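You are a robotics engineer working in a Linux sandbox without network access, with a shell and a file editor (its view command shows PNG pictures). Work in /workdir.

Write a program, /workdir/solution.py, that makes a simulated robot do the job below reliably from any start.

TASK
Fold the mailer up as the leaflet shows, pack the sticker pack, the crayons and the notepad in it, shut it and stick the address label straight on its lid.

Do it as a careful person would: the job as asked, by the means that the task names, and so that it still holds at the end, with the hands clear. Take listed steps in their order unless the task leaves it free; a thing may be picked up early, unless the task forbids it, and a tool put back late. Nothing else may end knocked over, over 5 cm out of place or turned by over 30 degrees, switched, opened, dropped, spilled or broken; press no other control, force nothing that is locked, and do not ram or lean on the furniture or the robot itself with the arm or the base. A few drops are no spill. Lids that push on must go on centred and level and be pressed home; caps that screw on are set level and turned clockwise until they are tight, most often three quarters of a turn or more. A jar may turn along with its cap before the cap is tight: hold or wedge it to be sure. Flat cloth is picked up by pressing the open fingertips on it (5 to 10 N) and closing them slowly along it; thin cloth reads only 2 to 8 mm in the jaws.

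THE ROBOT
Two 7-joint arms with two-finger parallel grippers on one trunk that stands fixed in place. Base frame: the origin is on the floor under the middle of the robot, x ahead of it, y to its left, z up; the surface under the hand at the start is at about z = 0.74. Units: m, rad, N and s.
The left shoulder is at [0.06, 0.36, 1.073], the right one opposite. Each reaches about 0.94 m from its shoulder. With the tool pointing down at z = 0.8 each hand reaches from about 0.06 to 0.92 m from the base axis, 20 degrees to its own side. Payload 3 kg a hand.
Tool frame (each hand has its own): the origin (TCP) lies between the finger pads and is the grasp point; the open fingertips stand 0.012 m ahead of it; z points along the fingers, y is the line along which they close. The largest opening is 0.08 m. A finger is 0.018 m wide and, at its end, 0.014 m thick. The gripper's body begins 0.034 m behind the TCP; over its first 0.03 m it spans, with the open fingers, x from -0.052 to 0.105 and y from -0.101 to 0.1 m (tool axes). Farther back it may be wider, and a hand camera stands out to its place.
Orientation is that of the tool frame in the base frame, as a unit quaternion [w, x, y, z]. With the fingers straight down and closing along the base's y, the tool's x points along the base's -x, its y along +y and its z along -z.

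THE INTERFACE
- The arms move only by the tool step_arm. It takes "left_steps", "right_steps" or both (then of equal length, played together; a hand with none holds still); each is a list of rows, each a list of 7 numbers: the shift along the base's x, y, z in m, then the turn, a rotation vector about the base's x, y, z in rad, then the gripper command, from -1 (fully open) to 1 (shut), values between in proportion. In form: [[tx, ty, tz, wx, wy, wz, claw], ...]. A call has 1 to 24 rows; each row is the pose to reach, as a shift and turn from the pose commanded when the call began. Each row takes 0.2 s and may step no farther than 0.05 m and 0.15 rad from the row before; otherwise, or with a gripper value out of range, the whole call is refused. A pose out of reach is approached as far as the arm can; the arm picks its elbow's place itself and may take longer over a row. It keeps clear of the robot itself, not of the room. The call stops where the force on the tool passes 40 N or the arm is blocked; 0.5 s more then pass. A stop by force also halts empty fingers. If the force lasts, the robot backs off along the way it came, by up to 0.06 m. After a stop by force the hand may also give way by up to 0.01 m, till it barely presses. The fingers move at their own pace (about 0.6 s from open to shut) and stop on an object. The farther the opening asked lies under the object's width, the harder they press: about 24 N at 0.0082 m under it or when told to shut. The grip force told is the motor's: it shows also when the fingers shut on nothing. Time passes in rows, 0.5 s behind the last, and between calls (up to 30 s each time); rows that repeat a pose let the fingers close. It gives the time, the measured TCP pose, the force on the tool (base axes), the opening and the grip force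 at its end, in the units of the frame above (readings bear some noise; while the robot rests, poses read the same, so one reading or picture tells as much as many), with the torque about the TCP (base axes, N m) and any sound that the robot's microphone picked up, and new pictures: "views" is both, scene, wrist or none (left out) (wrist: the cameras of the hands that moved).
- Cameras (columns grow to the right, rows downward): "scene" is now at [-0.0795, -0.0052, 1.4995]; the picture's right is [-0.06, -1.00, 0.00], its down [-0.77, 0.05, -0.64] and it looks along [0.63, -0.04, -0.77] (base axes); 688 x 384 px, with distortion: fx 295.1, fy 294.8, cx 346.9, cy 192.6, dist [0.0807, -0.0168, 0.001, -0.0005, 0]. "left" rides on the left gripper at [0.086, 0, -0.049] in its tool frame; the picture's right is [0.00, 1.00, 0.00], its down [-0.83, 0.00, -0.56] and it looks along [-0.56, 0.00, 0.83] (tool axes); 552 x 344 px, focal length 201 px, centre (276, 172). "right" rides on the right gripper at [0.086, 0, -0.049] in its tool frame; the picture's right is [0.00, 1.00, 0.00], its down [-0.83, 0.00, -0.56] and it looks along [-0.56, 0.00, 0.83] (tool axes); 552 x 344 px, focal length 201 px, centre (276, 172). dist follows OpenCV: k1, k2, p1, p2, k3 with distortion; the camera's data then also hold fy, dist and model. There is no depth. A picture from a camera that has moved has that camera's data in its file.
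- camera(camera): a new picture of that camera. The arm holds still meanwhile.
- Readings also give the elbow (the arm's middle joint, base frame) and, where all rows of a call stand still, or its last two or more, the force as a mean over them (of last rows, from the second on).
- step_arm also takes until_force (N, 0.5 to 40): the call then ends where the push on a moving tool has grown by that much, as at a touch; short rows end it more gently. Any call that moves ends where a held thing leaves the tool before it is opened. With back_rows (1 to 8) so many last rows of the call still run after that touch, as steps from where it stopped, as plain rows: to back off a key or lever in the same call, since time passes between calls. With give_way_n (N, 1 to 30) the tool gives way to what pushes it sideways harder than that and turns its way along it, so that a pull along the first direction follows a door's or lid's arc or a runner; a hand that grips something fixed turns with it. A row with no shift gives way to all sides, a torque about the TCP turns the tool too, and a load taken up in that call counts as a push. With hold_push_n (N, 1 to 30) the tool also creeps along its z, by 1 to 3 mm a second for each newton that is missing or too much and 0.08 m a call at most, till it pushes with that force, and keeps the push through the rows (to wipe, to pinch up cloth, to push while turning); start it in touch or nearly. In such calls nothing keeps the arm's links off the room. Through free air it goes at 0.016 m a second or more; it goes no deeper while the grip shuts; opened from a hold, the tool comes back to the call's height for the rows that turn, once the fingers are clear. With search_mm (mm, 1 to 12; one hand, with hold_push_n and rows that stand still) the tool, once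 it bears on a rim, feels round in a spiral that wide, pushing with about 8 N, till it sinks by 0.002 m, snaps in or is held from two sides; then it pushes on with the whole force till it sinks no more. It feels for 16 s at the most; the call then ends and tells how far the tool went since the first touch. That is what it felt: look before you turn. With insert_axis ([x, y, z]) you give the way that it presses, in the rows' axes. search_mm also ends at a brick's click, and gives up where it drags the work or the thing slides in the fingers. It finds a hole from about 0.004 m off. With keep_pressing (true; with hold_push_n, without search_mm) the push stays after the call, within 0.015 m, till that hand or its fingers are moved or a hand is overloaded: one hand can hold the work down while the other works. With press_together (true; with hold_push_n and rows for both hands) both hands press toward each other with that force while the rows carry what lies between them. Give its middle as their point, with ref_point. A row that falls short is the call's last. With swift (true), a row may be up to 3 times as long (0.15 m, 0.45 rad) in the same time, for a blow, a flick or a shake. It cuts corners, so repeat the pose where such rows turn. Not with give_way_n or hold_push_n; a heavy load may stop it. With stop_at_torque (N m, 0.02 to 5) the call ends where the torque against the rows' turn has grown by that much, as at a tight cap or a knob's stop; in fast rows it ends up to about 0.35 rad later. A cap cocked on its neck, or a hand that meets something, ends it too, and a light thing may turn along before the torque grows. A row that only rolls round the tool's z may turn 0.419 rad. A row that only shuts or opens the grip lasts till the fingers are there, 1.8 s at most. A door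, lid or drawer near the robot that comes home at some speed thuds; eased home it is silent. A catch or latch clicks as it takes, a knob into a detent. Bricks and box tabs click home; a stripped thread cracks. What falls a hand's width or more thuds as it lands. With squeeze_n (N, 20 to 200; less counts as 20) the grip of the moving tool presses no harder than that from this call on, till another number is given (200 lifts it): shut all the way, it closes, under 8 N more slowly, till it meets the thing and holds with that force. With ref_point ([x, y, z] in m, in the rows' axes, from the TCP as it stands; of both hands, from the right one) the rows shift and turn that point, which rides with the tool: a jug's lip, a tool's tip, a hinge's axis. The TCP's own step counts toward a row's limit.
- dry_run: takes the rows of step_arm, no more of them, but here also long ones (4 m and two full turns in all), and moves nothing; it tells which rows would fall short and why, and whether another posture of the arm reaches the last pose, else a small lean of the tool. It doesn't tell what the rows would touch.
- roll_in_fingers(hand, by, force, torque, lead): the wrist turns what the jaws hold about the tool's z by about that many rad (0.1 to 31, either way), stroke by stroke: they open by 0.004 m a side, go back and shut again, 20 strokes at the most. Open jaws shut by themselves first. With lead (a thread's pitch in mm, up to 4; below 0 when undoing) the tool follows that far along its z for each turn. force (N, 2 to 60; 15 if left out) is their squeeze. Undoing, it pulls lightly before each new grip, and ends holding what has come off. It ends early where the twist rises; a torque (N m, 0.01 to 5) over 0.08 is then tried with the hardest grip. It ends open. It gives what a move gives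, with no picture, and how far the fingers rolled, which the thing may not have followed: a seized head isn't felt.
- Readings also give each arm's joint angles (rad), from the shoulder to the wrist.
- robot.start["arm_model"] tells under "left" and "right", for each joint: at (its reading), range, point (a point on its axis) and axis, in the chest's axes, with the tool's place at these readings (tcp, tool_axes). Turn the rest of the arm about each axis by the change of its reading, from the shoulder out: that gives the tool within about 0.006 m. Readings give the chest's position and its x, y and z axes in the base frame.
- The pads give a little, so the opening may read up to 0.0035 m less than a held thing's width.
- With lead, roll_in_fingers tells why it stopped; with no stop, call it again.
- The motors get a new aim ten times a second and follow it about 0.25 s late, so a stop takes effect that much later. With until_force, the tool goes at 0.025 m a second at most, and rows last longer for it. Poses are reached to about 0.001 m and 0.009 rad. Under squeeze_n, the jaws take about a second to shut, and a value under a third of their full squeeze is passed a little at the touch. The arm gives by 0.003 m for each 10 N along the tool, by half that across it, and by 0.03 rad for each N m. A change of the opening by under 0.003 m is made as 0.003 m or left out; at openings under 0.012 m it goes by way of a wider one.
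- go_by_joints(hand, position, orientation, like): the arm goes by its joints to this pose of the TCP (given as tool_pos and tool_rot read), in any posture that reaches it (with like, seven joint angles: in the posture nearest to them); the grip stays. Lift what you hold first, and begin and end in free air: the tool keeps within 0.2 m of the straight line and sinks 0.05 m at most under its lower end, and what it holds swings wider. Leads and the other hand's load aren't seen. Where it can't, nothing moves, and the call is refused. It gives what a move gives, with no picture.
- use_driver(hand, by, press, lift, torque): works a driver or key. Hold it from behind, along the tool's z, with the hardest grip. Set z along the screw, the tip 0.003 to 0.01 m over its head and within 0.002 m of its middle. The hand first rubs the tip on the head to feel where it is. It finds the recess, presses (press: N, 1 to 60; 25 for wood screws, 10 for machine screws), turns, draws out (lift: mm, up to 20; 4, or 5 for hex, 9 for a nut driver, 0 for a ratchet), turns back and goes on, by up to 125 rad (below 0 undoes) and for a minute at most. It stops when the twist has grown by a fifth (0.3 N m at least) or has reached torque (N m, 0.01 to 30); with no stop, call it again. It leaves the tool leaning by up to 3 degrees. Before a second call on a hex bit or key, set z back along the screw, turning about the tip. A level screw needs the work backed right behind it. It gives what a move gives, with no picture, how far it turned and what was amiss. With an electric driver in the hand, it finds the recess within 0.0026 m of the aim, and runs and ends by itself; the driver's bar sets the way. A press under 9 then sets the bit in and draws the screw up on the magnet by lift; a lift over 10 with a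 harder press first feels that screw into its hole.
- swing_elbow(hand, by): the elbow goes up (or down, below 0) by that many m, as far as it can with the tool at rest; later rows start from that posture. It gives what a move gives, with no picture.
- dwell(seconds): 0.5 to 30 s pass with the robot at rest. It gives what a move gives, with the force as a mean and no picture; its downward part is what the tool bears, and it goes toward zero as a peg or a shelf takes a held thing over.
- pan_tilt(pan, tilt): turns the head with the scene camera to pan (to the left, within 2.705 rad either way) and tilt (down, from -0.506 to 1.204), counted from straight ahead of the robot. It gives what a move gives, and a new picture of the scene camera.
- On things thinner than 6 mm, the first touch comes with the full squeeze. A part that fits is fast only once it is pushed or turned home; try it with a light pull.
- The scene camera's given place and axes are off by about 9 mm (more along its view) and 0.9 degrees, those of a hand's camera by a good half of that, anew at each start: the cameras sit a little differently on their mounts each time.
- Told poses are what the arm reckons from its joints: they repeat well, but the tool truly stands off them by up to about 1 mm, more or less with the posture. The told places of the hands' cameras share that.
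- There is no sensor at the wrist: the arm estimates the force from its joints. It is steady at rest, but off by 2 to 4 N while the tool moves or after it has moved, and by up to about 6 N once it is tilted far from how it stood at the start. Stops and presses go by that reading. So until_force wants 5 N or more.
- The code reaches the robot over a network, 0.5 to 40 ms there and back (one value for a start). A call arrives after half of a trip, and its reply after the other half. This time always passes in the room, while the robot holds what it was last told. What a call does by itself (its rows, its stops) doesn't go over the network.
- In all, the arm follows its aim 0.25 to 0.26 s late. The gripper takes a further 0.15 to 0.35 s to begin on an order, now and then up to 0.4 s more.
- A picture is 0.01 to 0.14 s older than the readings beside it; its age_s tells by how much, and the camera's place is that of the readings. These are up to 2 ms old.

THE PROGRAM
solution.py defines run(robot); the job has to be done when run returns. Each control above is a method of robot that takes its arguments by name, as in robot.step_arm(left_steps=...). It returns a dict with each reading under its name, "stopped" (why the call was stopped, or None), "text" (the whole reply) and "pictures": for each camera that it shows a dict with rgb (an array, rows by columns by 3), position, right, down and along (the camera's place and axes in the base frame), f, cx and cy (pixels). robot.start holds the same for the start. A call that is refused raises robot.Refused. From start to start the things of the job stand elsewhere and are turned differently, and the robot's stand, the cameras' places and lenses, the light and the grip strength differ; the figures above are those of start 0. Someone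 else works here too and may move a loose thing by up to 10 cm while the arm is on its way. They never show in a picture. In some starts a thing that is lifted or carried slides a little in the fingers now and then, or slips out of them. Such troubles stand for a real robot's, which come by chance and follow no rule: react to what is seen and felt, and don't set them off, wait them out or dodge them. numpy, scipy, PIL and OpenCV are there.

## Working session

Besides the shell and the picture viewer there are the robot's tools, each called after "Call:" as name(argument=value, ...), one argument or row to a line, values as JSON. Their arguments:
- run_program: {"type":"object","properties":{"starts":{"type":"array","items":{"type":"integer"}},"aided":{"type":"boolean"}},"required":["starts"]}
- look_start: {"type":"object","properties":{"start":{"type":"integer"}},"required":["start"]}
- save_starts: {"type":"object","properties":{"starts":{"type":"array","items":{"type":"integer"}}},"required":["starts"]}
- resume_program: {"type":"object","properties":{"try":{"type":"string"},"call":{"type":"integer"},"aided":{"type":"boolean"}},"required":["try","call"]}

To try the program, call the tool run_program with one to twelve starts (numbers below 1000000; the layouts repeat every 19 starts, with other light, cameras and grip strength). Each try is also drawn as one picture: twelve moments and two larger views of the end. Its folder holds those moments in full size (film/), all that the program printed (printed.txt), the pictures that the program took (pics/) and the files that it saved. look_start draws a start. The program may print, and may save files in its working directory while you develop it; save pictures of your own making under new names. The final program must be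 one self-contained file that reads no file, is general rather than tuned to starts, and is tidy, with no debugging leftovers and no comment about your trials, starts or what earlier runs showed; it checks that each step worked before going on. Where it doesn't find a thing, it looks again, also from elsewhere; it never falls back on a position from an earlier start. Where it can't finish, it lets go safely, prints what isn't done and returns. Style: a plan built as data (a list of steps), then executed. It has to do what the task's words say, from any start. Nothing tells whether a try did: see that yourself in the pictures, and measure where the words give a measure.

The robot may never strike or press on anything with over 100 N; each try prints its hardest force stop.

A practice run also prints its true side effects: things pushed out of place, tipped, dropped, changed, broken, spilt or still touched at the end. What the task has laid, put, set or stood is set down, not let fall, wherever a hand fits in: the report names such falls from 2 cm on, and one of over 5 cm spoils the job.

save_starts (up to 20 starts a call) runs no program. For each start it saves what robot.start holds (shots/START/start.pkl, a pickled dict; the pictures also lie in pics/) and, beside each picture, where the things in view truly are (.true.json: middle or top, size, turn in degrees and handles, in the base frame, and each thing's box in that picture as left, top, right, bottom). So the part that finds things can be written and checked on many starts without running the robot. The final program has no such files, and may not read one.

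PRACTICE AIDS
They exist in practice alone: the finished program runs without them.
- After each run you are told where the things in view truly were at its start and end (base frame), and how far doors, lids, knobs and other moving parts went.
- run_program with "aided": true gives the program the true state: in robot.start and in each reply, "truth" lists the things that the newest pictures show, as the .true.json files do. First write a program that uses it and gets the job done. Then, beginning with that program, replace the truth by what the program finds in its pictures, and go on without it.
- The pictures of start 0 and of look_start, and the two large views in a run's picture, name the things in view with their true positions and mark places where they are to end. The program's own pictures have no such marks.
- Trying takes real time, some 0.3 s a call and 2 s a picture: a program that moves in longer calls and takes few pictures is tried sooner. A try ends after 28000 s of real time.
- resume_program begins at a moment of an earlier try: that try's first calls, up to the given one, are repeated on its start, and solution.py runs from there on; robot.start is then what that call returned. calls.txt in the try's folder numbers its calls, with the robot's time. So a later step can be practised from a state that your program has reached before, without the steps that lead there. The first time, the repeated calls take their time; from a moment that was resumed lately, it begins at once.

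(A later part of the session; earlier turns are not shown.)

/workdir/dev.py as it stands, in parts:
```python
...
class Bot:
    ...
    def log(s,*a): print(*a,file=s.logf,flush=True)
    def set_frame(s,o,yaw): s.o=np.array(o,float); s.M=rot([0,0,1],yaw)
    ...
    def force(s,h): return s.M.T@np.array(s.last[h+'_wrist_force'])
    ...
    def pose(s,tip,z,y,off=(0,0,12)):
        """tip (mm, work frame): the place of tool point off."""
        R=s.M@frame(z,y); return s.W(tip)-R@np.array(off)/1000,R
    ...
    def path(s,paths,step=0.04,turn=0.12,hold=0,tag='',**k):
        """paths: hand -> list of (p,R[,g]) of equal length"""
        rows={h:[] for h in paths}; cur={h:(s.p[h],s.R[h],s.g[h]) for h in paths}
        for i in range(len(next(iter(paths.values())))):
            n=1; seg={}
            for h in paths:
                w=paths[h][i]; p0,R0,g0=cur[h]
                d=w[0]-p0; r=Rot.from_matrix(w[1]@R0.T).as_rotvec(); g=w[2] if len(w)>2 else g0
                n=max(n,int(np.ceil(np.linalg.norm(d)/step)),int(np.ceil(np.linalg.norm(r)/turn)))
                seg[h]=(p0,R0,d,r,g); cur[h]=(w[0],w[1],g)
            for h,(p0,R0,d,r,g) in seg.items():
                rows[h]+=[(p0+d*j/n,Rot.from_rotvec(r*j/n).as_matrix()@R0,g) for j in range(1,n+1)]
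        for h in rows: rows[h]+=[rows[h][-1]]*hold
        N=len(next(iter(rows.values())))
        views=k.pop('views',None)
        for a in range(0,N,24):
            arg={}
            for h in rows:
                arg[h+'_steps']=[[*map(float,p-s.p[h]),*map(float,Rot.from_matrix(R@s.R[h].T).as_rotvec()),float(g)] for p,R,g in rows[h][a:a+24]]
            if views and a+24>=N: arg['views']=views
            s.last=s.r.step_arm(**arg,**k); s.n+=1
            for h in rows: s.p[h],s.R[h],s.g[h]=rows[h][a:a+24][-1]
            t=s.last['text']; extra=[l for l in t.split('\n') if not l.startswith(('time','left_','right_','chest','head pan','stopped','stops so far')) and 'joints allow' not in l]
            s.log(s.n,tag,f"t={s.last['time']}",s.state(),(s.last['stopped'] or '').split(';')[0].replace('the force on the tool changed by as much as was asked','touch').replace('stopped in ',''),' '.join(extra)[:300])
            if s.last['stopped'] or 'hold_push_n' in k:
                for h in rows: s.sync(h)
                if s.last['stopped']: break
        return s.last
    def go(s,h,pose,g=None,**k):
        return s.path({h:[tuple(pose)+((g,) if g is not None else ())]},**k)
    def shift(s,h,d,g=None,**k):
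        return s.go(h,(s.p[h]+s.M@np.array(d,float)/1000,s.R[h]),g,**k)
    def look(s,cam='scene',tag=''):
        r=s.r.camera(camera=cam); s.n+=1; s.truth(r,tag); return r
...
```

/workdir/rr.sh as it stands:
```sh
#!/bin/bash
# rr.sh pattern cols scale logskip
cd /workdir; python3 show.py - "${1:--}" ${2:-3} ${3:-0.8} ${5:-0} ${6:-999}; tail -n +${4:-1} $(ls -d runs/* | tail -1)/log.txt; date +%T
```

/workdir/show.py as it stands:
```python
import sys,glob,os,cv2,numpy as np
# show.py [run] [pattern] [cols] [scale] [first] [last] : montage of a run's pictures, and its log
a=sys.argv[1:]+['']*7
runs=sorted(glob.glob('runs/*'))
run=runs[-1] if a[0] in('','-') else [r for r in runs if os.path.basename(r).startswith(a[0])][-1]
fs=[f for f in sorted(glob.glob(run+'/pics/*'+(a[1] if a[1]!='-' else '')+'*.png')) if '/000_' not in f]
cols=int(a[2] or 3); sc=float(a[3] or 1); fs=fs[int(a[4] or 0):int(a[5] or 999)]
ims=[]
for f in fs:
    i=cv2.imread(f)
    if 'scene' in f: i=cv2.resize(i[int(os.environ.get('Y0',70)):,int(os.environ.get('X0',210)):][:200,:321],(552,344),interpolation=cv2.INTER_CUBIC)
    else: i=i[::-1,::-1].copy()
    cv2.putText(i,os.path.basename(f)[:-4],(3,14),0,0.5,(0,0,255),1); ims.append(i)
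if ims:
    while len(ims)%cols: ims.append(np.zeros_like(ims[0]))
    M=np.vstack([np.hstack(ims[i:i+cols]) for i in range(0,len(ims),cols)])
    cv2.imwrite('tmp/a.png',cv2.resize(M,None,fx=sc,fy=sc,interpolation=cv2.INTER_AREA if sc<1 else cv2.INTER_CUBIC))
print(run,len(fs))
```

Call:
run_program(
  starts=[0],
  aided=true,
)

```text
start 0: the program ran to its end; ended at 21 s after 22 calls; force stops 0; side effects: mailer is still touched; picture: runs/010_start0/film.png
truly, at the start (base frame, m): mailer middle [0.471, -0.109, 0.741], turned -103.0 degrees; sticker pack middle [0.639, 0.254, 0.752], turned -17.0 degrees; mailer inside top [0.475, -0.11, 0.743], turned -103.0 degrees; crayons middle [0.662, 0.329, 0.753], turned -15.0 degrees; notepad middle [0.616, 0.176, 0.752], turned -18.0 degrees; address label middle [0.531, -0.439, 0.815], turned -89.0 degrees; order tray middle [0.64, 0.255, 0.745], turned -17.0 degrees; mailer left inner wall middle [0.516, 0.078, 0.741], turned to 0.0 degrees (shut 90.0, open 0.0); mailer right wall top middle [0.434, -0.264, 0.741], turned to 0.0 degrees (shut 90.0, open 0.0); mailer right outer wall middle [0.441, -0.233, 0.741], turned to -0.0 degrees (shut 90.0, open 0.0); mailer right back ear middle [0.527, -0.247, 0.741], turned to 0.0 degrees (shut 90.0, open 0.0); mailer right inner wall middle [0.426, -0.295, 0.741], turned to 0.0 degrees (shut 90.0, open 0.0); mailer left wall top middle [0.508, 0.047, 0.741], turned to 0.0 degrees (shut 90.0, open 0.0); mailer right front ear middle [0.358, -0.206, 0.741], turned to -0.0 degrees (shut 90.0, open 0.0); mailer right lid wing middle [0.616, -0.255, 0.741], turned to 0.0 degrees (shut 90.0, open 0.0); label feeder middle [0.572, -0.438, 0.777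], turned -89.0 degrees
truly, at the end (base frame, m): mailer middle [0.472, -0.109, 0.741], turned -104.0 degrees; sticker pack middle [0.639, 0.254, 0.752], turned -17.0 degrees; crayons middle [0.662, 0.329, 0.753], turned -15.0 degrees; notepad middle [0.616, 0.176, 0.752], turned -18.0 degrees; mailer right inner wall middle [0.427, -0.295, 0.743], turned to 1.1 degrees (shut 90.0, open 0.0); mailer right wall top middle [0.434, -0.264, 0.742], turned to 1.0 degrees (shut 90.0, open 0.0); mailer left outer wall middle [0.501, 0.015, 0.741], turned to 0.0 degrees (shut 90.0, open 0.0); mailer back wall middle [0.557, -0.129, 0.742], turned to 0.0 degrees (shut 90.0, open 0.0); mailer front wall middle [0.386, -0.088, 0.742], turned to 0.0 degrees (shut 90.0, open 0.0); mailer right outer wall middle [0.442, -0.233, 0.742], turned to 0.1 degrees (shut 90.0, open 0.0); mailer left back ear middle [0.584, -0.011, 0.742], turned to 0.0 degrees (shut 90.0, open 0.0); mailer left front ear middle [0.416, 0.029, 0.742], turned to 0.0 degrees (shut 90.0, open 0.0); mailer left wall top middle [0.509, 0.047, 0.742], turned to -0.0 degrees (shut 90.0, open 0.0); mailer right back ear middle [0.527, -0.247, 0.742], turned to 0.0 degrees (shut 90.0, open 0.0); mailer right front ear middle [0.359, -0.206, 0.742], turned to 0.0 degrees (shut 90.0, open 0.0); mailer left inner wall middle [0.516, 0.078, 0.742], turned to -0.0 degrees (shut 90.0, open 0.0)
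truly, parts that move: mailer left inner wall turns from 90 (shut) to 0 (open) degrees: 0 at the start, 0 to 0 on the way, -0 at the end; mailer right wall top turns from 90 (shut) to 0 (open) degrees: 0 at the start, 0 to 2.4 on the way, 1 at the end; mailer right outer wall turns from 90 (shut) to 0 (open) degrees: -0 at the start, -0 to 1.6 on the way, 0.1 at the end; mailer right back ear turns from 90 (shut) to 0 (open) degrees: 0 at the start, 0 to 0 on the way, 0 at the end; mailer right inner wall turns from 90 (shut) to 0 (open) degrees: 0 at the start, 0 to 2.2 on the way, 1.1 at the end; mailer left wall top turns from 90 (shut) to 0 (open) degrees: 0 at the start, 0 to 0 on the way, -0 at the end; mailer right front ear turns from 90 (shut) to 0 (open) degrees: -0 at the start, -0 to -0 on the way, 0 at the end; mailer right lid wing turns from 90 (shut) to 0 (open) degrees: 0 at the start, 0 to 0 on the way, 0 at the end
```

```bash
/workdir/rr.sh - 4 0.7 3
```

```text
runs/010_start0 8
3 press t=6.7 l -39.3,0.3,2.5 F -4.5,-7.6,20.6 o0 | r 244.9,-0.4,150.0 F 0.6,1.3,-0.6 o0  
4  t=8.3 l -39.4,0.4,2.5 F -4.2,-7.7,20.9 o0 | r 233.0,-0.2,6.1 F 0.6,1.2,0.0 o0  
5 table t=9.8 l -39.3,0.4,2.5 F -4.2,-7.7,20.7 o0 | r 231.9,-0.6,1.3 F 0.8,1.3,-0.2 o0  
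6 edge t=11.9 l -39.3,0.5,2.5 F -4.8,-7.7,20.8 o0 | r 228.2,0.1,1.4 F 5.1,1.6,-1.0 o0  
7 lift t=13.0 l -39.4,0.7,2.5 F -4.5,-7.4,20.6 o0 | r 227.8,-0.2,2.6 F 6.5,1.7,-1.4 o0  
   truth  mailer [0. 0. 1.] yaw -104.0 tilt 0 ROW=0.5
9 lift t=14.1 l -39.4,0.7,2.5 F -4.5,-7.3,20.6 o0 | r 228.2,-0.2,3.5 F 6.4,1.0,-2.0 o0  
   truth  mailer [0. 0. 1.] yaw -104.0 tilt 0 ROW=0.8
11 lift t=15.2 l -39.4,0.7,2.5 F -4.5,-7.2,20.6 o0 | r 228.0,-0.1,4.9 F 6.8,0.4,-2.2 o0  
   truth  mailer [0. 0. 1.] yaw -104.0 tilt 0 RIW=0.3 RWT=0.5 ROW=1.2
13 lift t=16.4 l -39.5,0.8,2.5 F -4.5,-7.0,20.4 o0 | r 227.9,-0.3,6.1 F 6.8,0.5,-2.1 o0  
   truth  mailer [0. 0. 1.] yaw -104.0 tilt 0 RIW=0.6 RWT=0.8 ROW=1.4
15 lift t=17.5 l -39.5,0.8,2.5 F -4.5,-7.0,20.5 o0 | r 227.7,-0.1,7.4 F 9.7,1.5,-2.1 o0  
   truth  mailer [0. 0. 1.] yaw -104.0 tilt 0 RIW=1.1 RWT=1.2 ROW=1.6
17 lift t=18.6 l -39.5,1.0,2.6 F -4.6,-6.8,20.5 o0 | r 227.8,0.1,8.4 F 10.2,1.4,-2.3 o0  
   truth  mailer [0. 0. 1.] yaw -104.0 tilt 0 RIW=1.6 RWT=1.7 ROW=1.6
19 lift t=19.8 l -39.5,1.0,2.6 F -4.6,-6.8,20.6 o0 | r 227.4,0.1,9.6 F 9.9,2.0,-2.4 o0  
   truth  mailer [0. 0. 1.] yaw -104.0 tilt 0 RIW=2.2 RWT=2.4 ROW=1.6
21 lift t=20.9 l -39.5,1.0,2.6 F -4.4,-6.7,20.3 o0 | r 224.1,0.1,11.3 F 1.0,0.5,-2.3 o0  
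   truth  mailer [-0.  1.  1.] yaw -104.0 tilt 0 RIW=1.1 RWT=1.0
10:13:13
```

```bash
cd /workdir; cat > solution.py <<'E'
import sys; sys.path.insert(0,'/workdir')
from dev import *
def run(robot):
    b=Bot(robot)
    b.set_frame([0.471,-0.109,0.74],-103)
    D=[0,0,-1]
    b.path({'left':[b.pose([-60,0,60],D,[0,-1,0])+(1,)],'right':[b.pose([245,0,150],D,[0,1,0])+(1,)]})
    b.path({'left':[b.pose([-60,0,8],D,[0,-1,0])]})
    b.path({'left':[b.pose([-60,0,-6],D,[0,-1,0])]},step=0.002,tag='press')
    def P(x,z,lean,up=0):
        l=np.radians(lean); return b.pose([x,0,z],[-np.sin(l),0,-np.cos(l)],[0,1,0],off=(9,0,12-up))
    b.go('right',P(223,6,0))
    b.go('right',P(223,1.3,0),step=0.002,hold=1,tag='table')
    b.path({'right':[P(217.8,1.4,0),P(217,8,0),P(223,8,0),P(223,1.3,0)]},step=0.0012,hold=1,tag='first')
    b.look('right')
    b.path({'right':[P(217.8,1.4,0),P(217.5,5,0)]},step=0.0012,hold=1,tag='second')
    b.look('right')
    b.path({'right':[P(217.3,9.5,8,3),P(217,11.5,16,3),P(216.5,14,25,3)]},turn=0.04,hold=1,tag='lean')
    b.look('right')
    b.path({'right':[P(216,17,35,3),P(215,20,45,3),P(214,24,55,3)]},turn=0.04,hold=1,tag='lean')
    b.look('right')
    b.path({'right':[P(205,24,55),P(190,30,55)]},step=0.004,hold=1,tag='under')
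    b.look('right')
    b.path({'right':[P(150,30,55),P(130,35,55)]},step=0.004,hold=1,tag='under')
    b.look('right')
    b.path({'right':[P(100,45,55)]},step=0.004,hold=1,tag='90')
    b.look('right'); b.look('scene')
    b.path({'right':[P(180,45,55)]},step=0.01,hold=1,tag='release')
    b.look('right'); robot.dwell(seconds=10); b.look('right')
    b.path({'right':[P(100,45,55),P(75,45,55)]},step=0.01,hold=1,tag='120')
    b.look('right')
    b.path({'right':[P(180,45,55)]},step=0.01,hold=1,tag='release')
    b.look('right'); robot.dwell(seconds=10); b.look('right')
E
```

```text
(no output)
```

Call:
run_program(
  starts=[0],
  aided=true,
)

```text
start 0: the program ran to its end; ended at 62 s after 30 calls; force stops 1, the hardest at 40 N; side effects: mailer is still touched; picture: runs/011_start0/film.png
truly, at the start (base frame, m): mailer middle [0.471, -0.109, 0.741], turned -103.0 degrees; sticker pack middle [0.639, 0.254, 0.752], turned -17.0 degrees; mailer inside top [0.475, -0.11, 0.743], turned -103.0 degrees; crayons middle [0.662, 0.329, 0.753], turned -15.0 degrees; notepad middle [0.616, 0.176, 0.752], turned -18.0 degrees; address label middle [0.531, -0.439, 0.815], turned -89.0 degrees; order tray middle [0.64, 0.255, 0.745], turned -17.0 degrees; mailer left inner wall middle [0.516, 0.078, 0.741], turned to 0.0 degrees (shut 90.0, open 0.0); mailer right wall top middle [0.434, -0.264, 0.741], turned to 0.0 degrees (shut 90.0, open 0.0); mailer right outer wall middle [0.441, -0.233, 0.741], turned to -0.0 degrees (shut 90.0, open 0.0); mailer right back ear middle [0.527, -0.247, 0.741], turned to 0.0 degrees (shut 90.0, open 0.0); mailer right inner wall middle [0.426, -0.295, 0.741], turned to 0.0 degrees (shut 90.0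, open 0.0); mailer left wall top middle [0.508, 0.047, 0.741], turned to 0.0 degrees (shut 90.0, open 0.0); mailer right front ear middle [0.358, -0.206, 0.741], turned to -0.0 degrees (shut 90.0, open 0.0); mailer right lid wing middle [0.616, -0.255, 0.741], turned to 0.0 degrees (shut 90.0, open 0.0); label feeder middle [0.572, -0.438, 0.777], turned -89.0 degrees
truly, at the end (base frame, m): mailer middle [0.475, -0.109, 0.741], turned -104.0 degrees; sticker pack middle [0.639, 0.254, 0.752], turned -17.0 degrees; mailer inside top [0.479, -0.11, 0.743], turned -104.0 degrees; crayons middle [0.662, 0.329, 0.753], turned -15.0 degrees; notepad middle [0.616, 0.176, 0.752], turned -18.0 degrees; address label middle [0.54, -0.43, 0.816], turned -40.0 degrees; mailer right inner wall middle [0.429, -0.294, 0.742], turned to -0.0 degrees (shut 90.0, open 0.0); mailer right wall top middle [0.436, -0.264, 0.742], turned to -0.0 degrees (shut 90.0, open 0.0); mailer left outer wall middle [0.507, 0.015, 0.742], turned to 0.0 degrees (shut 90.0, open 0.0); mailer right outer wall middle [0.444, -0.232, 0.742], turned to 0.2 degrees (shut 90.0, open 0.0); mailer front wall middle [0.39, -0.087, 0.742], turned to 0.1 degrees (shut 90.0, open 0.0); mailer left wall top middle [0.515, 0.046, 0.742], turned to -0.0 degrees (shut 90.0, open 0.0); mailer left front ear middle [0.421, 0.03, 0.742], turned to 0.0 degrees (shut 90.0, open 0.0); mailer back wall middle [0.561, -0.13, 0.741], turned to -0.0 degrees (shut 90.0, open 0.0); mailer left back ear middle [0.589, -0.012, 0.742], turned to 0.0 degrees (shut 90.0, open 0.0); mailer right front ear middle [0.362, -0.205, 0.742], turned to 0.0 degrees (shut 90.0, open 0.0)
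truly, parts that move: mailer left inner wall turns from 90 (shut) to 0 (open) degrees: 0 at the start, 0 to 0 on the way, -0 at the end; mailer right wall top turns from 90 (shut) to 0 (open) degrees: 0 at the start, 0 to 0 on the way, -0 at the end; mailer right outer wall turns from 90 (shut) to 0 (open) degrees: -0 at the start, -0 to 0.4 on the way, 0.2 at the end; mailer right back ear turns from 90 (shut) to 0 (open) degrees: 0 at the start, 0 to 0 on the way, 0 at the end; mailer right inner wall turns from 90 (shut) to 0 (open) degrees: 0 at the start, 0 to 0 on the way, -0 at the end; mailer left wall top turns from 90 (shut) to 0 (open) degrees: 0 at the start, 0 to 0 on the way, -0 at the end; mailer right front ear turns from 90 (shut) to 0 (open) degrees: -0 at the start, -0 to -0 on the way, 0 at the end; mailer right lid wing turns from 90 (shut) to 0 (open) degrees: 0 at the start, 0 to 0 on the way, 0 at the end
```

```bash
/workdir/rr.sh - 4 0.7 4
```

```text
runs/011_start0 13
4  t=8.5 l -59.4,0.7,3.0 F -0.1,-1.0,0.0 o0 | r 231.9,-0.7,5.8 F 0.4,1.2,0.4 o0 row 4 (left hand): the force on the tool passed its limit at 40 N (the readings are from after the stop) 
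5 table t=9.8 l -59.3,0.9,2.8 F -0.4,-1.4,0.6 o0 | r 233.0,0.1,0.9 F 1.0,1.7,0.4 o0  
6 first t=14.9 l -59.2,0.8,2.8 F -0.0,-1.2,0.2 o0 | r 232.5,0.1,0.9 F 1.6,0.3,0.5 o0  
   truth  mailer [-2.  3.  1.] yaw -104.0 tilt 0 ROW=0.4
8 second t=17.4 l -59.2,0.9,2.8 F 0.4,-0.8,0.1 o0 | r 227.2,-0.1,5.1 F 1.5,1.0,-0.5 o0  
   truth  mailer [-2.  3.  1.] yaw -104.0 tilt 0 ROW=0.3
10 lean t=20.6 l -59.2,0.8,2.8 F 0.4,-0.2,1.8 o0 | r 223.2,0.0,7.0 F 0.4,-0.5,1.2 o0  
   truth  mailer [-2.  3.  2.] yaw -104.0 tilt 0 ROW=0.3
12 lean t=24.3 l -59.2,0.8,2.9 F -0.0,0.5,1.0 o0 | r 216.8,0.0,14.9 F -0.1,-1.5,0.7 o0  
   truth  mailer [-2.  4.  2.] yaw -104.0 tilt 0 ROW=0.3
14 under t=26.4 l -59.3,0.8,2.8 F 0.3,0.7,1.1 o0 | r 195.2,0.5,22.7 F -0.9,-0.7,-0.2 o0  
   truth  mailer [-2.  4.  1.] yaw -104.0 tilt 0 ROW=0.3
16 under t=30.3 l -59.2,0.9,2.8 F 0.4,0.8,1.1 o0 | r 135.3,0.2,27.3 F 0.3,-1.6,1.6 o0  
   truth  mailer [-2.  4.  1.] yaw -104.0 tilt 0 ROW=0.3
18 90 t=32.7 l -59.2,0.8,2.8 F 0.6,1.0,1.4 o0 | r 105.3,0.1,37.3 F 0.2,-2.2,1.5 o0  
   truth  mailer [-2.  4.  1.] yaw -104.0 tilt 0 ROW=0.3
   truth  mailer [-2.  4.  1.] yaw -104.0 tilt 0 ROW=0.3
21 release t=35.0 l -59.3,0.8,2.8 F 0.4,0.8,1.4 o0 | r 185.8,-0.2,37.5 F -0.7,-2.7,1.5 o0  
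   truth  mailer [-2.  4.  1.] yaw -104.0 tilt 0 ROW=0.3
   truth  mailer [-2.  4.  1.] yaw -104.0 tilt 0 ROW=0.3
24 120 t=48.5 l -59.2,0.9,2.8 F 1.3,0.7,1.6 o0 | r 79.8,-0.6,37.2 F -0.1,-1.0,1.7 o0  
   truth  mailer [-1.  4.  1.] yaw -104.0 tilt 0 ROW=0.3
26 release t=51.4 l -59.2,0.8,2.8 F 0.6,0.6,1.1 o0 | r 185.3,-0.5,38.0 F -2.5,-2.5,1.4 o0  
   truth  mailer [-1.  4.  1.] yaw -104.0 tilt 0 ROW=0.3
   truth  mailer [-1.  4.  1.] yaw -104.0 tilt 0
10:16:02
```

View /workdir/tmp/a.png

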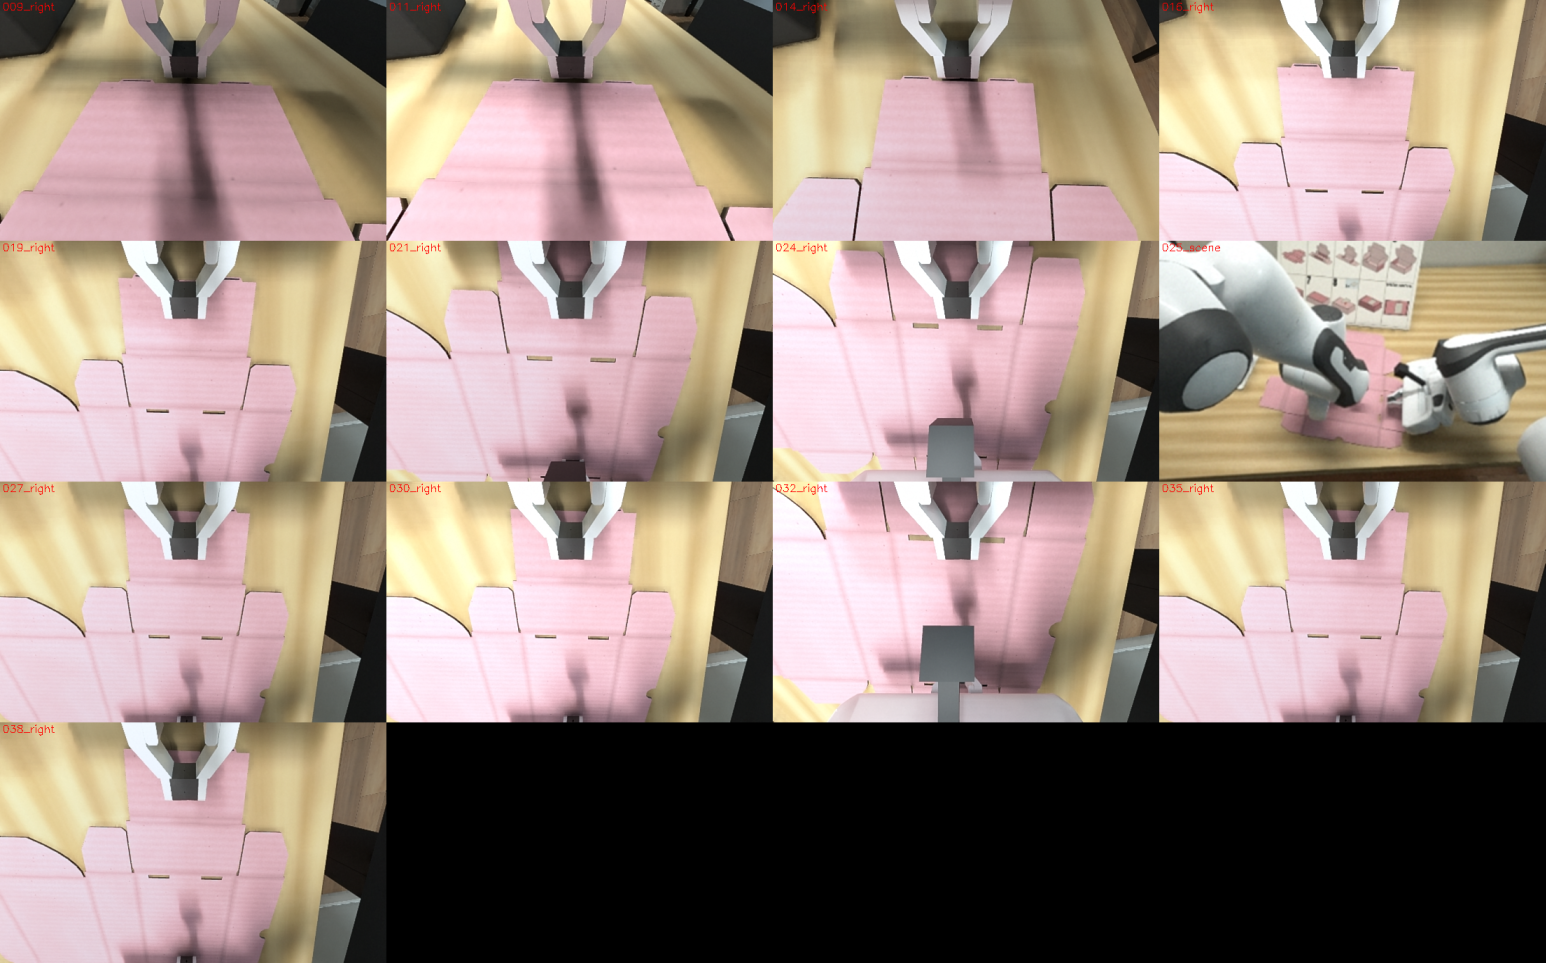

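```bash
cd /workdir; cat > solution.py <<'E'
import sys; sys.path.insert(0,'/workdir')
from dev import *
def run(robot):
    b=Bot(robot)
    b.set_frame([0.471,-0.109,0.74],-103)
    D=[0,0,-1]
    def P(y,z,lean,up=0):
        l=np.radians(lean); return b.pose([40,y,z],[0,np.sin(l),-np.cos(l)],[-1,0,0],off=(-9,0,12-up))
    b.path({'left':[b.pose([-60,30,60],[0.5,-0.3,-1],[-0.5,-1,0])+(1,)],'right':[P(-122,40,0)+(1,)]})
    b.path({'left':[b.pose([-60,30,12],[0.5,-0.3,-1],[-0.5,-1,0])],'right':[P(-122,6,0)]})
    b.go('right',P(-121,1.3,0),step=0.002,hold=1,tag='table')
    b.shift('left',[0,0,-12],step=0.002,hold=2,tag='press')
    b.look('scene')
    b.path({'right':[P(-115,1.4,0)]},step=0.0012,hold=2,tag='push')
    b.path({'right':[P(-114.6,7,0)]},step=0.0012,hold=2,tag='first')
    b.look('right')
    b.path({'right':[P(-120,7,0),P(-120,1.3,0)]},step=0.002,hold=1,tag='first')
    b.look('right')
    b.path({'right':[P(-115,1.4,0),P(-114.7,5,0)]},step=0.0012,hold=1,tag='second')
    b.look('right')
    def A(a,lean,r=57,up=2): 
        a=np.radians(a); return P(-59-r*np.cos(a),1.5+r*np.sin(a),lean,up)
    b.path({'right':[A(6,5,56),A(9,12,56),A(12,20,56)]},turn=0.04,hold=1,tag='lean')
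    b.look('right')
    b.path({'right':[A(16,30,56),A(20,40,56),A(25,50,56)]},turn=0.04,hold=1,tag='lean')
    b.look('right')
    b.path({'right':[A(35,55,50,0),A(45,55,45,0)]},step=0.004,hold=1,tag='under')
    b.look('right')
    for a in (60,88,110,130):
        b.path({'right':[A(x,55,45,0) for x in range(45,a+1,5)]},step=0.01,hold=1,tag=str(a))
        b.look('right')
        b.path({'right':[A(x,55,45,0) for x in range(a,29,-10)]},step=0.02,hold=1,tag='release')
        b.look('right')
    robot.dwell(seconds=20); b.look('right'); b.look('scene')
E
python3 - <<'E'
s=open('/workdir/dev.py').read()
s=s.replace("""            if s.last['stopped'] or 'hold_push_n' in k:""","""            if s.last['stopped'] and 'limit' in s.last['stopped']: s.log('     elbows',prev['left_elbow'],s.last['left_elbow'],prev['right_elbow'],s.last['right_elbow'])
            if s.last['stopped'] or 'hold_push_n' in k:""").replace("            s.last=s.r.step_arm(**arg,**k); s.n+=1","            prev=s.last; s.last=s.r.step_arm(**arg,**k); s.n+=1")
open('/workdir/dev.py','w').write(s)
E
```

```text
(no output)
```

Call:
run_program(
  starts=[0],
  aided=true,
)

```text
start 0: the program ran to its end; ended at 61 s after 37 calls; force stops 4, the hardest at 52 N; side effects: mailer is still touched; picture: runs/012_start0/film.png
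truly, at the start (base frame, m): mailer middle [0.471, -0.109, 0.741], turned -103.0 degrees; sticker pack middle [0.639, 0.254, 0.752], turned -17.0 degrees; mailer inside top [0.475, -0.11, 0.743], turned -103.0 degrees; crayons middle [0.662, 0.329, 0.753], turned -15.0 degrees; notepad middle [0.616, 0.176, 0.752], turned -18.0 degrees; address label middle [0.531, -0.439, 0.815], turned -89.0 degrees; order tray middle [0.64, 0.255, 0.745], turned -17.0 degrees; mailer left inner wall middle [0.516, 0.078, 0.741], turned to 0.0 degrees (shut 90.0, open 0.0); mailer right wall top middle [0.434, -0.264, 0.741], turned to 0.0 degrees (shut 90.0, open 0.0); mailer right outer wall middle [0.441, -0.233, 0.741], turned to -0.0 degrees (shut 90.0, open 0.0); mailer right back ear middle [0.527, -0.247, 0.741], turned to 0.0 degrees (shut 90.0, open 0.0); mailer right inner wall middle [0.426, -0.295, 0.741], turned to 0.0 degrees (shut 90.0, open 0.0); mailer left wall top middle [0.508, 0.047, 0.741], turned to 0.0 degrees (shut 90.0, open 0.0); mailer right front ear middle [0.358, -0.206, 0.741], turned to -0.0 degrees (shut 90.0, open 0.0); mailer right lid wing middle [0.616, -0.255, 0.741], turned to 0.0 degrees (shut 90.0, open 0.0); label feeder middle [0.572, -0.438, 0.777], turned -89.0 degrees
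truly, at the end (base frame, m): mailer middle [0.473, -0.109, 0.741], turned -103.0 degrees; sticker pack middle [0.639, 0.254, 0.752], turned -17.0 degrees; mailer inside top [0.477, -0.11, 0.743], turned -103.0 degrees; crayons middle [0.662, 0.329, 0.753], turned -15.0 degrees; notepad middle [0.616, 0.176, 0.752], turned -18.0 degrees; address label middle [0.531, -0.439, 0.815], turned -89.0 degrees; mailer front wall middle [0.388, -0.089, 0.742], turned to 0.3 degrees (shut 90.0, open 0.0); mailer left outer wall middle [0.503, 0.015, 0.742], turned to 0.0 degrees (shut 90.0, open 0.0); mailer left back ear middle [0.586, -0.012, 0.742], turned to 0.0 degrees (shut 90.0, open 0.0); mailer back wall middle [0.559, -0.13, 0.741], turned to 0.0 degrees (shut 90.0, open 0.0); mailer right front ear middle [0.361, -0.207, 0.742], turned to -0.0 degrees (shut 90.0, open 0.0); mailer left wall top middle [0.51, 0.046, 0.742], turned to -0.0 degrees (shut 90.0, open 0.0); mailer right outer wall middle [0.444, -0.233, 0.742], turned to 0.0 degrees (shut 90.0, open 0.0); mailer left inner wall middle [0.518, 0.077, 0.742], turned to -0.0 degrees (shut 90.0, open 0.0); mailer left front ear middle [0.417, 0.029, 0.742], turned to 0.0 degrees (shut 90.0, open 0.0); mailer left lid wing middle [0.669, -0.045, 0.742], turned to 0.0 degrees (shut 90.0, open 0.0)
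truly, parts that move: mailer left inner wall turns from 90 (shut) to 0 (open) degrees: 0 at the start, 0 to 0 on the way, -0 at the end; mailer right wall top turns from 90 (shut) to 0 (open) degrees: 0 at the start, 0 to 0 on the way, 0 at the end; mailer right outer wall turns from 90 (shut) to 0 (open) degrees: -0 at the start, -0 to -0 on the way, 0 at the end; mailer right back ear turns from 90 (shut) to 0 (open) degrees: 0 at the start, 0 to 0 on the way, 0 at the end; mailer right inner wall turns from 90 (shut) to 0 (open) degrees: 0 at the start, 0 to 0 on the way, -0 at the end; mailer left wall top turns from 90 (shut) to 0 (open) degrees: 0 at the start, 0 to 0 on the way, -0 at the end; mailer right front ear turns from 90 (shut) to 0 (open) degrees: -0 at the start, -0 to -0 on the way, -0 at the end; mailer right lid wing turns from 90 (shut) to 0 (open) degrees: 0 at the start, 0 to 0 on the way, -0 at the end
```

```bash
/workdir/rr.sh - 5 0.55 1
```

```text
runs/012_start0 17
1  t=2.7 l -59.6,29.3,59.7 F 0.1,-0.4,-1.6 o0 | r 39.9,-131.2,40.2 F 1.7,-1.2,0.0 o0  
2  t=3.6 l -59.6,29.9,11.8 F -2.0,-0.1,-0.7 o0 | r 40.6,-130.9,5.7 F 1.6,0.4,-0.6 o0  
3 table t=5.0 l -59.9,29.6,11.5 F -1.6,0.2,-0.7 o0 | r 40.0,-129.9,1.0 F 0.0,1.1,0.6 o0  
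4 press t=7.3 l -59.9,29.8,6.8 F -3.8,-6.4,16.6 o0 | r 40.1,-130.2,1.2 F 0.3,0.9,0.7 o0  
   truth  mailer [0. 0. 1.] yaw -104.0 tilt 0
6 push t=9.4 l -59.8,30.3,6.8 F -3.3,-5.5,16.5 o0 | r 39.8,-124.5,1.5 F 0.6,-0.2,0.0 o0  
7 first t=11.3 l -59.8,30.7,7.0 F -2.8,-4.8,16.2 o0 | r 40.0,-123.5,6.9 F 0.6,1.6,-0.4 o0  
   truth  mailer [-0.  1.  1.] yaw -103.0 tilt 0 FW=0.3
9 first t=13.2 l -59.8,30.7,7.0 F -2.7,-4.7,16.4 o0 | r 40.0,-129.3,1.4 F 1.1,1.6,0.9 o0  
   truth  mailer [-0.  1.  1.] yaw -103.0 tilt 0 FW=0.3
11 second t=15.7 l -59.7,30.9,7.0 F -2.7,-4.5,16.2 o0 | r 40.4,-124.3,4.5 F -0.1,0.1,-0.1 o0  
   truth  mailer [-0.  1.  1.] yaw -103.0 tilt 0 FW=0.3
13 lean t=18.7 l -59.7,31.0,7.0 F -2.8,-4.7,16.8 o0 | r 40.0,-121.7,8.5 F 1.3,1.4,-0.6 o0  
   truth  mailer [-0.  1.  1.] yaw -103.0 tilt 0 FW=0.3
15 lean t=22.4 l -59.7,31.1,7.0 F -2.6,-3.4,15.6 o0 | r 39.6,-114.3,17.0 F 2.5,2.5,-1.5 o0  
   truth  mailer [-0.  1.  1.] yaw -103.0 tilt 0 FW=0.3
17 under t=24.3 l -59.7,31.1,7.0 F -2.3,-3.6,15.9 o0 | r 40.4,-95.7,25.5 F 2.9,1.9,-1.2 o0  
   truth  mailer [-0.  1.  1.] yaw -103.0 tilt 0 FW=0.3
19 60 t=25.8 l -59.7,31.1,7.0 F -2.2,-3.6,16.2 o0 | r 39.6,-86.7,32.8 F 2.0,2.3,-2.8 o0  
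   truth  mailer [-0.  1.  1.] yaw -103.0 tilt 0 FW=0.3
21 release t=27.4 l -59.6,31.2,7.0 F -2.4,-3.3,15.7 o0 | r 40.5,-103.4,16.5 F 1.6,3.3,-0.8 o0  
   truth  mailer [-0.  1.  1.] yaw -103.0 tilt 0 FW=0.3
23 88 t=30.1 l -59.6,31.2,7.0 F -2.0,-2.6,15.3 o0 | r 38.8,-73.6,37.4 F 2.0,-13.6,-6.3 o0  
   truth  mailer [-0.  1.  1.] yaw -103.0 tilt 0 FW=0.3
25 release t=32.0 l -59.6,31.2,7.0 F -2.1,-3.3,15.9 o0 | r 40.4,-99.7,21.9 F 1.4,3.1,-0.4 o0  
   truth  mailer [-0.  1.  1.] yaw -103.0 tilt 0 FW=0.3
27 110 t=35.1 l -59.8,32.1,7.0 F -0.9,1.2,2.3 o0 | r 35.7,-72.1,35.0 F 2.2,1.2,0.1 o9 row 13 (right hand): the force on the tool passed its limit at 46 N (the readings are from after the stop) 
     elbows [0.3111, 0.2339, 1.24] [0.3111, 0.2339, 1.24] [-0.1211, -0.097, 1.141] [-0.0779, -0.078, 1.1611]
   truth  mailer [-0.  2.  1.] yaw -103.0 tilt 0 FW=0.3
29 release t=36.2 l -59.9,32.3,7.0 F -0.3,-0.7,2.3 o0 | r 35.2,-71.6,34.9 F 2.6,-0.6,2.0 o0 row 3 (right hand): the force on the tool passed its limit at 52 N (the readings are from after the stop) 
     elbows [0.3111, 0.2339, 1.24] [0.3111, 0.2339, 1.24] [-0.0779, -0.078, 1.1611] [-0.071, -0.0761, 1.166]
   truth  mailer [-0.  2.  1.] yaw -103.0 tilt 0 FW=0.3
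31 130 t=39.8 l -60.1,32.4,7.0 F -1.7,-1.2,2.2 o0 | r 35.7,-72.9,34.2 F 2.2,0.4,0.1 o0 row 16 (right hand): the force on the tool passed its limit at 49 N (the readings are from after the stop) 
     elbows [0.3111, 0.2339, 1.24] [0.311, 0.2349, 1.2401] [-0.071, -0.0761, 1.166] [-0.0821, -0.0781, 1.1559]
   truth  mailer [-0.  2.  1.] yaw -103.0 tilt 0 FW=0.3
33 release t=40.7 l -60.1,32.7,7.3 F -1.2,-2.0,4.5 o0 | r 33.8,-71.3,29.9 F 4.3,-3.5,3.0 o0 row 3 (right hand): the force on the tool passed its limit at 50 N (the readings are from after the stop) 
     elbows [0.311, 0.2349, 1.2401] [0.311, 0.2349, 1.2401] [-0.0821, -0.0781, 1.1559] [-0.063, -0.0731, 1.1682]
   truth  mailer [-0.  2.  1.] yaw -103.0 tilt 0 FW=0.3
   truth  mailer [-0.  2.  1.] yaw -103.0 tilt 0 FW=0.3
   truth  mailer [-0.  2.  1.] yaw -103.0 tilt 0 FW=0.3
10:19:11
```

View /workdir/tmp/a.png

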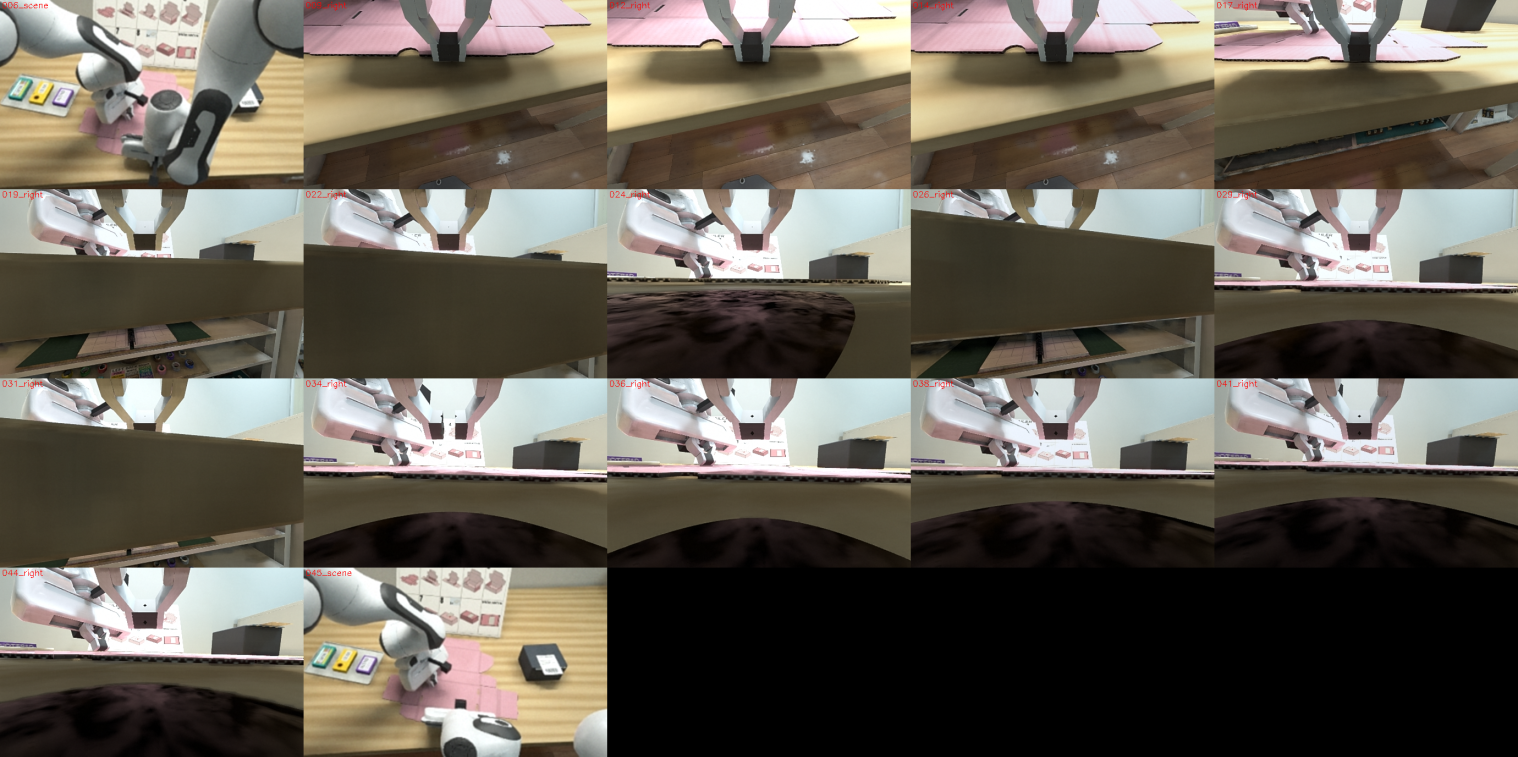

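```bash
cd /workdir; cat > solution.py <<'E'
import sys; sys.path.insert(0,'/workdir')
from dev import *
def run(robot):
    b=Bot(robot)
    b.set_frame([0.471,-0.109,0.74],-103)
    D=[0,0,-1]
    def P(y,z,lean,up=0):
        l=np.radians(lean); return b.pose([35,y,z],[0,np.sin(l),-np.cos(l)],[1,0,0],off=(9,0,12-up))
    L=lambda z: b.pose([-5,45,z],[0,-0.6,-1],[-1,0,0])
    b.go('right',b.pose([150,-120,150],D,[0,1,0]),1)
    b.go('right',b.pose([100,-140,100],D,[1,0.01,0]),1)
    b.path({'left':[L(60)+(-1,)],'right':[P(-122,40,0)+(1,)]})
    b.path({'left':[L(12)],'right':[P(-122,6,0)]})
    b.go('right',P(-121,1.3,0),step=0.002,hold=1,tag='table')
    b.shift('left',[0,0,-12],step=0.002,hold=2,tag='press')
    b.look('scene')
    f0=b.force('right')[1]; y=-117
    while y<-110:
        b.path({'right':[P(y,1.4,0)]},step=0.0012,hold=2,tag='push')
        if f0-b.force('right')[1]>6: break
        y+=1
    b.path({'right':[P(y+.3,6,0)]},step=0.0012,hold=2,tag='first')
    b.look('right')
    b.path({'right':[P(-120,6,0),P(-120,1.3,0)]},step=0.002,hold=1,tag='first')
    b.look('right')
    b.path({'right':[P(y,1.4,0),P(y+.3,5,0)]},step=0.0012,hold=1,tag='second')
    b.look('right')
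    r0=-59-y
    def A(a,lean,r=r0,up=2): 
        a=np.radians(a); return P(-59-r*np.cos(a),1.5+r*np.sin(a),lean,up)
    b.path({'right':[A(6,5),A(9,12),A(12,20)]},turn=0.04,hold=1,tag='lean')
    b.look('right')
    b.path({'right':[A(16,30),A(20,40),A(25,50)]},turn=0.04,hold=1,tag='lean')
    r=b.look('right')
    if [t['now'] for t in r['truth'] if t['name']=='mailer front wall'][0]<10: return
    b.path({'right':[A(35,55,50,0),A(45,55,45,0)]},step=0.004,hold=1,tag='under')
    b.look('right')
    for a in (60,88,110,130):
        b.path({'right':[A(x,55+max(0,x-88)*0.7,45,0) for x in range(45,a+1,5)]},step=0.01,hold=1,tag=str(a))
        b.look('right')
        b.path({'right':[A(x,55+max(0,x-88)*0.7,45,0) for x in range(a,29,-10)]},step=0.02,hold=1,tag='release')
        b.look('right')
    robot.dwell(seconds=20); b.look('right'); b.look('scene')
E
```

```text
(no output)
```

Call:
run_program(
  starts=[0],
  aided=true,
)

```text
start 0: the program ran to its end; ended at 33 s after 24 calls; force stops 0; side effects: none; picture: runs/013_start0/film.png
truly, at the start (base frame, m): mailer middle [0.471, -0.109, 0.741], turned -103.0 degrees; sticker pack middle [0.639, 0.254, 0.752], turned -17.0 degrees; mailer inside top [0.475, -0.11, 0.743], turned -103.0 degrees; crayons middle [0.662, 0.329, 0.753], turned -15.0 degrees; notepad middle [0.616, 0.176, 0.752], turned -18.0 degrees; address label middle [0.531, -0.439, 0.815], turned -89.0 degrees; order tray middle [0.64, 0.255, 0.745], turned -17.0 degrees; mailer left inner wall middle [0.516, 0.078, 0.741], turned to 0.0 degrees (shut 90.0, open 0.0); mailer right wall top middle [0.434, -0.264, 0.741], turned to 0.0 degrees (shut 90.0, open 0.0); mailer right outer wall middle [0.441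, -0.233, 0.741], turned to -0.0 degrees (shut 90.0, open 0.0); mailer right back ear middle [0.527, -0.247, 0.741], turned to 0.0 degrees (shut 90.0, open 0.0); mailer right inner wall middle [0.426, -0.295, 0.741], turned to 0.0 degrees (shut 90.0, open 0.0); mailer left wall top middle [0.508, 0.047, 0.741], turned to 0.0 degrees (shut 90.0, open 0.0); mailer right front ear middle [0.358, -0.206, 0.741], turned to -0.0 degrees (shut 90.0, open 0.0); mailer right lid wing middle [0.616, -0.255, 0.741], turned to 0.0 degrees (shut 90.0, open 0.0); label feeder middle [0.572, -0.438, 0.777], turned -89.0 degrees
truly, at the end (base frame, m): mailer middle [0.471, -0.109, 0.741], turned -103.0 degrees; sticker pack middle [0.639, 0.254, 0.752], turned -17.0 degrees; mailer inside top [0.475, -0.11, 0.743], turned -103.0 degrees; crayons middle [0.662, 0.329, 0.753], turned -15.0 degrees; notepad middle [0.616, 0.176, 0.752], turned -18.0 degrees; address label middle [0.531, -0.439, 0.815], turned -89.0 degrees; mailer right front ear middle [0.358, -0.206, 0.741], turned to -0.0 degrees (shut 90.0, open 0.0); mailer right outer wall middle [0.441, -0.233, 0.741], turned to -0.0 degrees (shut 90.0, open 0.0); mailer right wall top middle [0.434, -0.264, 0.741], turned to 0.0 degrees (shut 90.0, open 0.0); mailer front wall middle [0.386, -0.088, 0.741], turned to 0.0 degrees (shut 90.0, open 0.0); mailer right inner wall middle [0.426, -0.295, 0.741], turned to 0.0 degrees (shut 90.0, open 0.0); order tray middle [0.64, 0.255, 0.745], turned -17.0 degrees; mailer left inner wall middle [0.516, 0.078, 0.741], turned to 0.0 degrees (shut 90.0, open 0.0); mailer right back ear middle [0.527, -0.247, 0.741], turned to 0.0 degrees (shut 90.0, open 0.0); mailer left wall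 top middle [0.508, 0.047, 0.741], turned to 0.0 degrees (shut 90.0, open 0.0); mailer left outer wall middle [0.501, 0.015, 0.741], turned to -0.0 degrees (shut 90.0, open 0.0)
truly, parts that move: mailer left inner wall turns from 90 (shut) to 0 (open) degrees: 0 at the start, 0 to 0 on the way, 0 at the end; mailer right wall top turns from 90 (shut) to 0 (open) degrees: 0 at the start, 0 to 0 on the way, 0 at the end; mailer right outer wall turns from 90 (shut) to 0 (open) degrees: -0 at the start, -0 to -0 on the way, -0 at the end; mailer right back ear turns from 90 (shut) to 0 (open) degrees: 0 at the start, 0 to 0 on the way, 0 at the end; mailer right inner wall turns from 90 (shut) to 0 (open) degrees: 0 at the start, 0 to 0 on the way, 0 at the end; mailer left wall top turns from 90 (shut) to 0 (open) degrees: 0 at the start, 0 to 0 on the way, 0 at the end; mailer right front ear turns from 90 (shut) to 0 (open) degrees: -0 at the start, -0 to -0 on the way, -0 at the end; mailer right lid wing turns from 90 (shut) to 0 (open) degrees: 0 at the start, 0 to 0 on the way, 0 at the end
```

```bash
/workdir/rr.sh - 5 0.55 3
```

```text
runs/013_start0 6
3  t=6.5 l -321.9,12.9,200.3 F 0.1,0.2,0.5 o80 | r 125.1,-125.5,123.8 F 2.1,0.6,-0.3 o0  right hand out of reach, approached as far as the arm can: row 2 (row 2: joint 2, 7 at its end (1 is at the shoulder); short by 0.009 m and 0.0 rad)
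4  t=7.4 l -322.0,12.7,152.6 F -1.0,-1.7,0.0 o80 | r 125.0,-126.0,89.2 F 1.1,1.1,0.6 o0  
5 table t=8.7 l -322.1,12.8,152.6 F -1.3,-1.5,-0.7 o80 | r 125.0,-124.5,85.4 F 0.9,1.6,0.3 o0  
6 press t=11.0 l -322.2,13.0,140.6 F -0.7,-1.0,-0.1 o80 | r 125.1,-124.5,85.4 F 0.9,1.6,0.4 o0  
   truth  mailer [0. 0. 1.] yaw -103.0 tilt 0
8 push t=12.8 l -322.2,13.0,140.6 F -0.7,-0.9,-0.3 o80 | r 124.6,-120.2,85.2 F 1.2,1.7,-0.1 o0  
9 push t=13.9 l -322.2,13.0,140.6 F -0.7,-1.0,-0.2 o80 | r 124.4,-119.1,85.1 F 1.2,1.4,0.2 o0  
10 push t=15.0 l -322.2,13.0,140.6 F -0.6,-1.1,-0.2 o80 | r 124.4,-118.0,85.2 F 1.4,1.1,0.0 o0  
11 push t=16.1 l -322.2,13.0,140.6 F -0.6,-1.0,-0.3 o80 | r 125.1,-117.1,85.5 F 1.0,0.4,0.1 o0  
12 push t=17.2 l -322.2,13.0,140.6 F -0.6,-1.1,-0.2 o80 | r 124.9,-115.9,85.2 F 1.6,0.2,0.4 o0  
13 push t=18.3 l -322.2,13.0,140.6 F -0.6,-1.0,-0.2 o80 | r 124.7,-115.0,85.2 F 1.5,0.5,0.4 o0  
14 push t=19.4 l -322.2,13.0,140.6 F -0.5,-0.9,-0.2 o80 | r 124.6,-114.2,85.1 F 1.4,0.4,0.4 o0  
15 first t=21.1 l -322.2,13.0,140.6 F -0.6,-0.9,-0.3 o80 | r 124.5,-112.8,89.4 F 1.6,0.6,0.3 o0  
   truth  mailer [0. 0. 1.] yaw -103.0 tilt 0
17 first t=23.6 l -322.2,13.0,140.6 F -0.2,-0.8,0.1 o80 | r 124.4,-123.3,85.3 F 2.0,1.6,-0.1 o0  
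   truth  mailer [0. 0. 1.] yaw -103.0 tilt 0
19 second t=27.0 l -322.2,13.0,140.6 F -0.5,-0.7,0.1 o80 | r 125.1,-113.0,88.5 F 1.0,1.3,-1.9 o0  
   truth  mailer [0. 0. 1.] yaw -103.0 tilt 0
21 lean t=29.1 l -322.2,13.1,140.6 F -0.1,0.5,-0.3 o80 | r 122.9,-109.9,89.6 F 0.2,0.6,-0.1 o0  right hand out of reach, approached as far as the arm can: row 8 (row 8: joint 7 at its end (1 is at the shoulder); short by 0.003 m and 0.052 rad)
   truth  mailer [0. 0. 1.] yaw -103.0 tilt 0
23 lean t=32.8 l -322.2,13.0,140.6 F 0.3,0.3,0.5 o80 | r 122.7,-102.6,95.7 F 1.6,2.0,-0.3 o0  
   truth  mailer [0. 0. 1.] yaw -103.0 tilt 0
10:20:34
```

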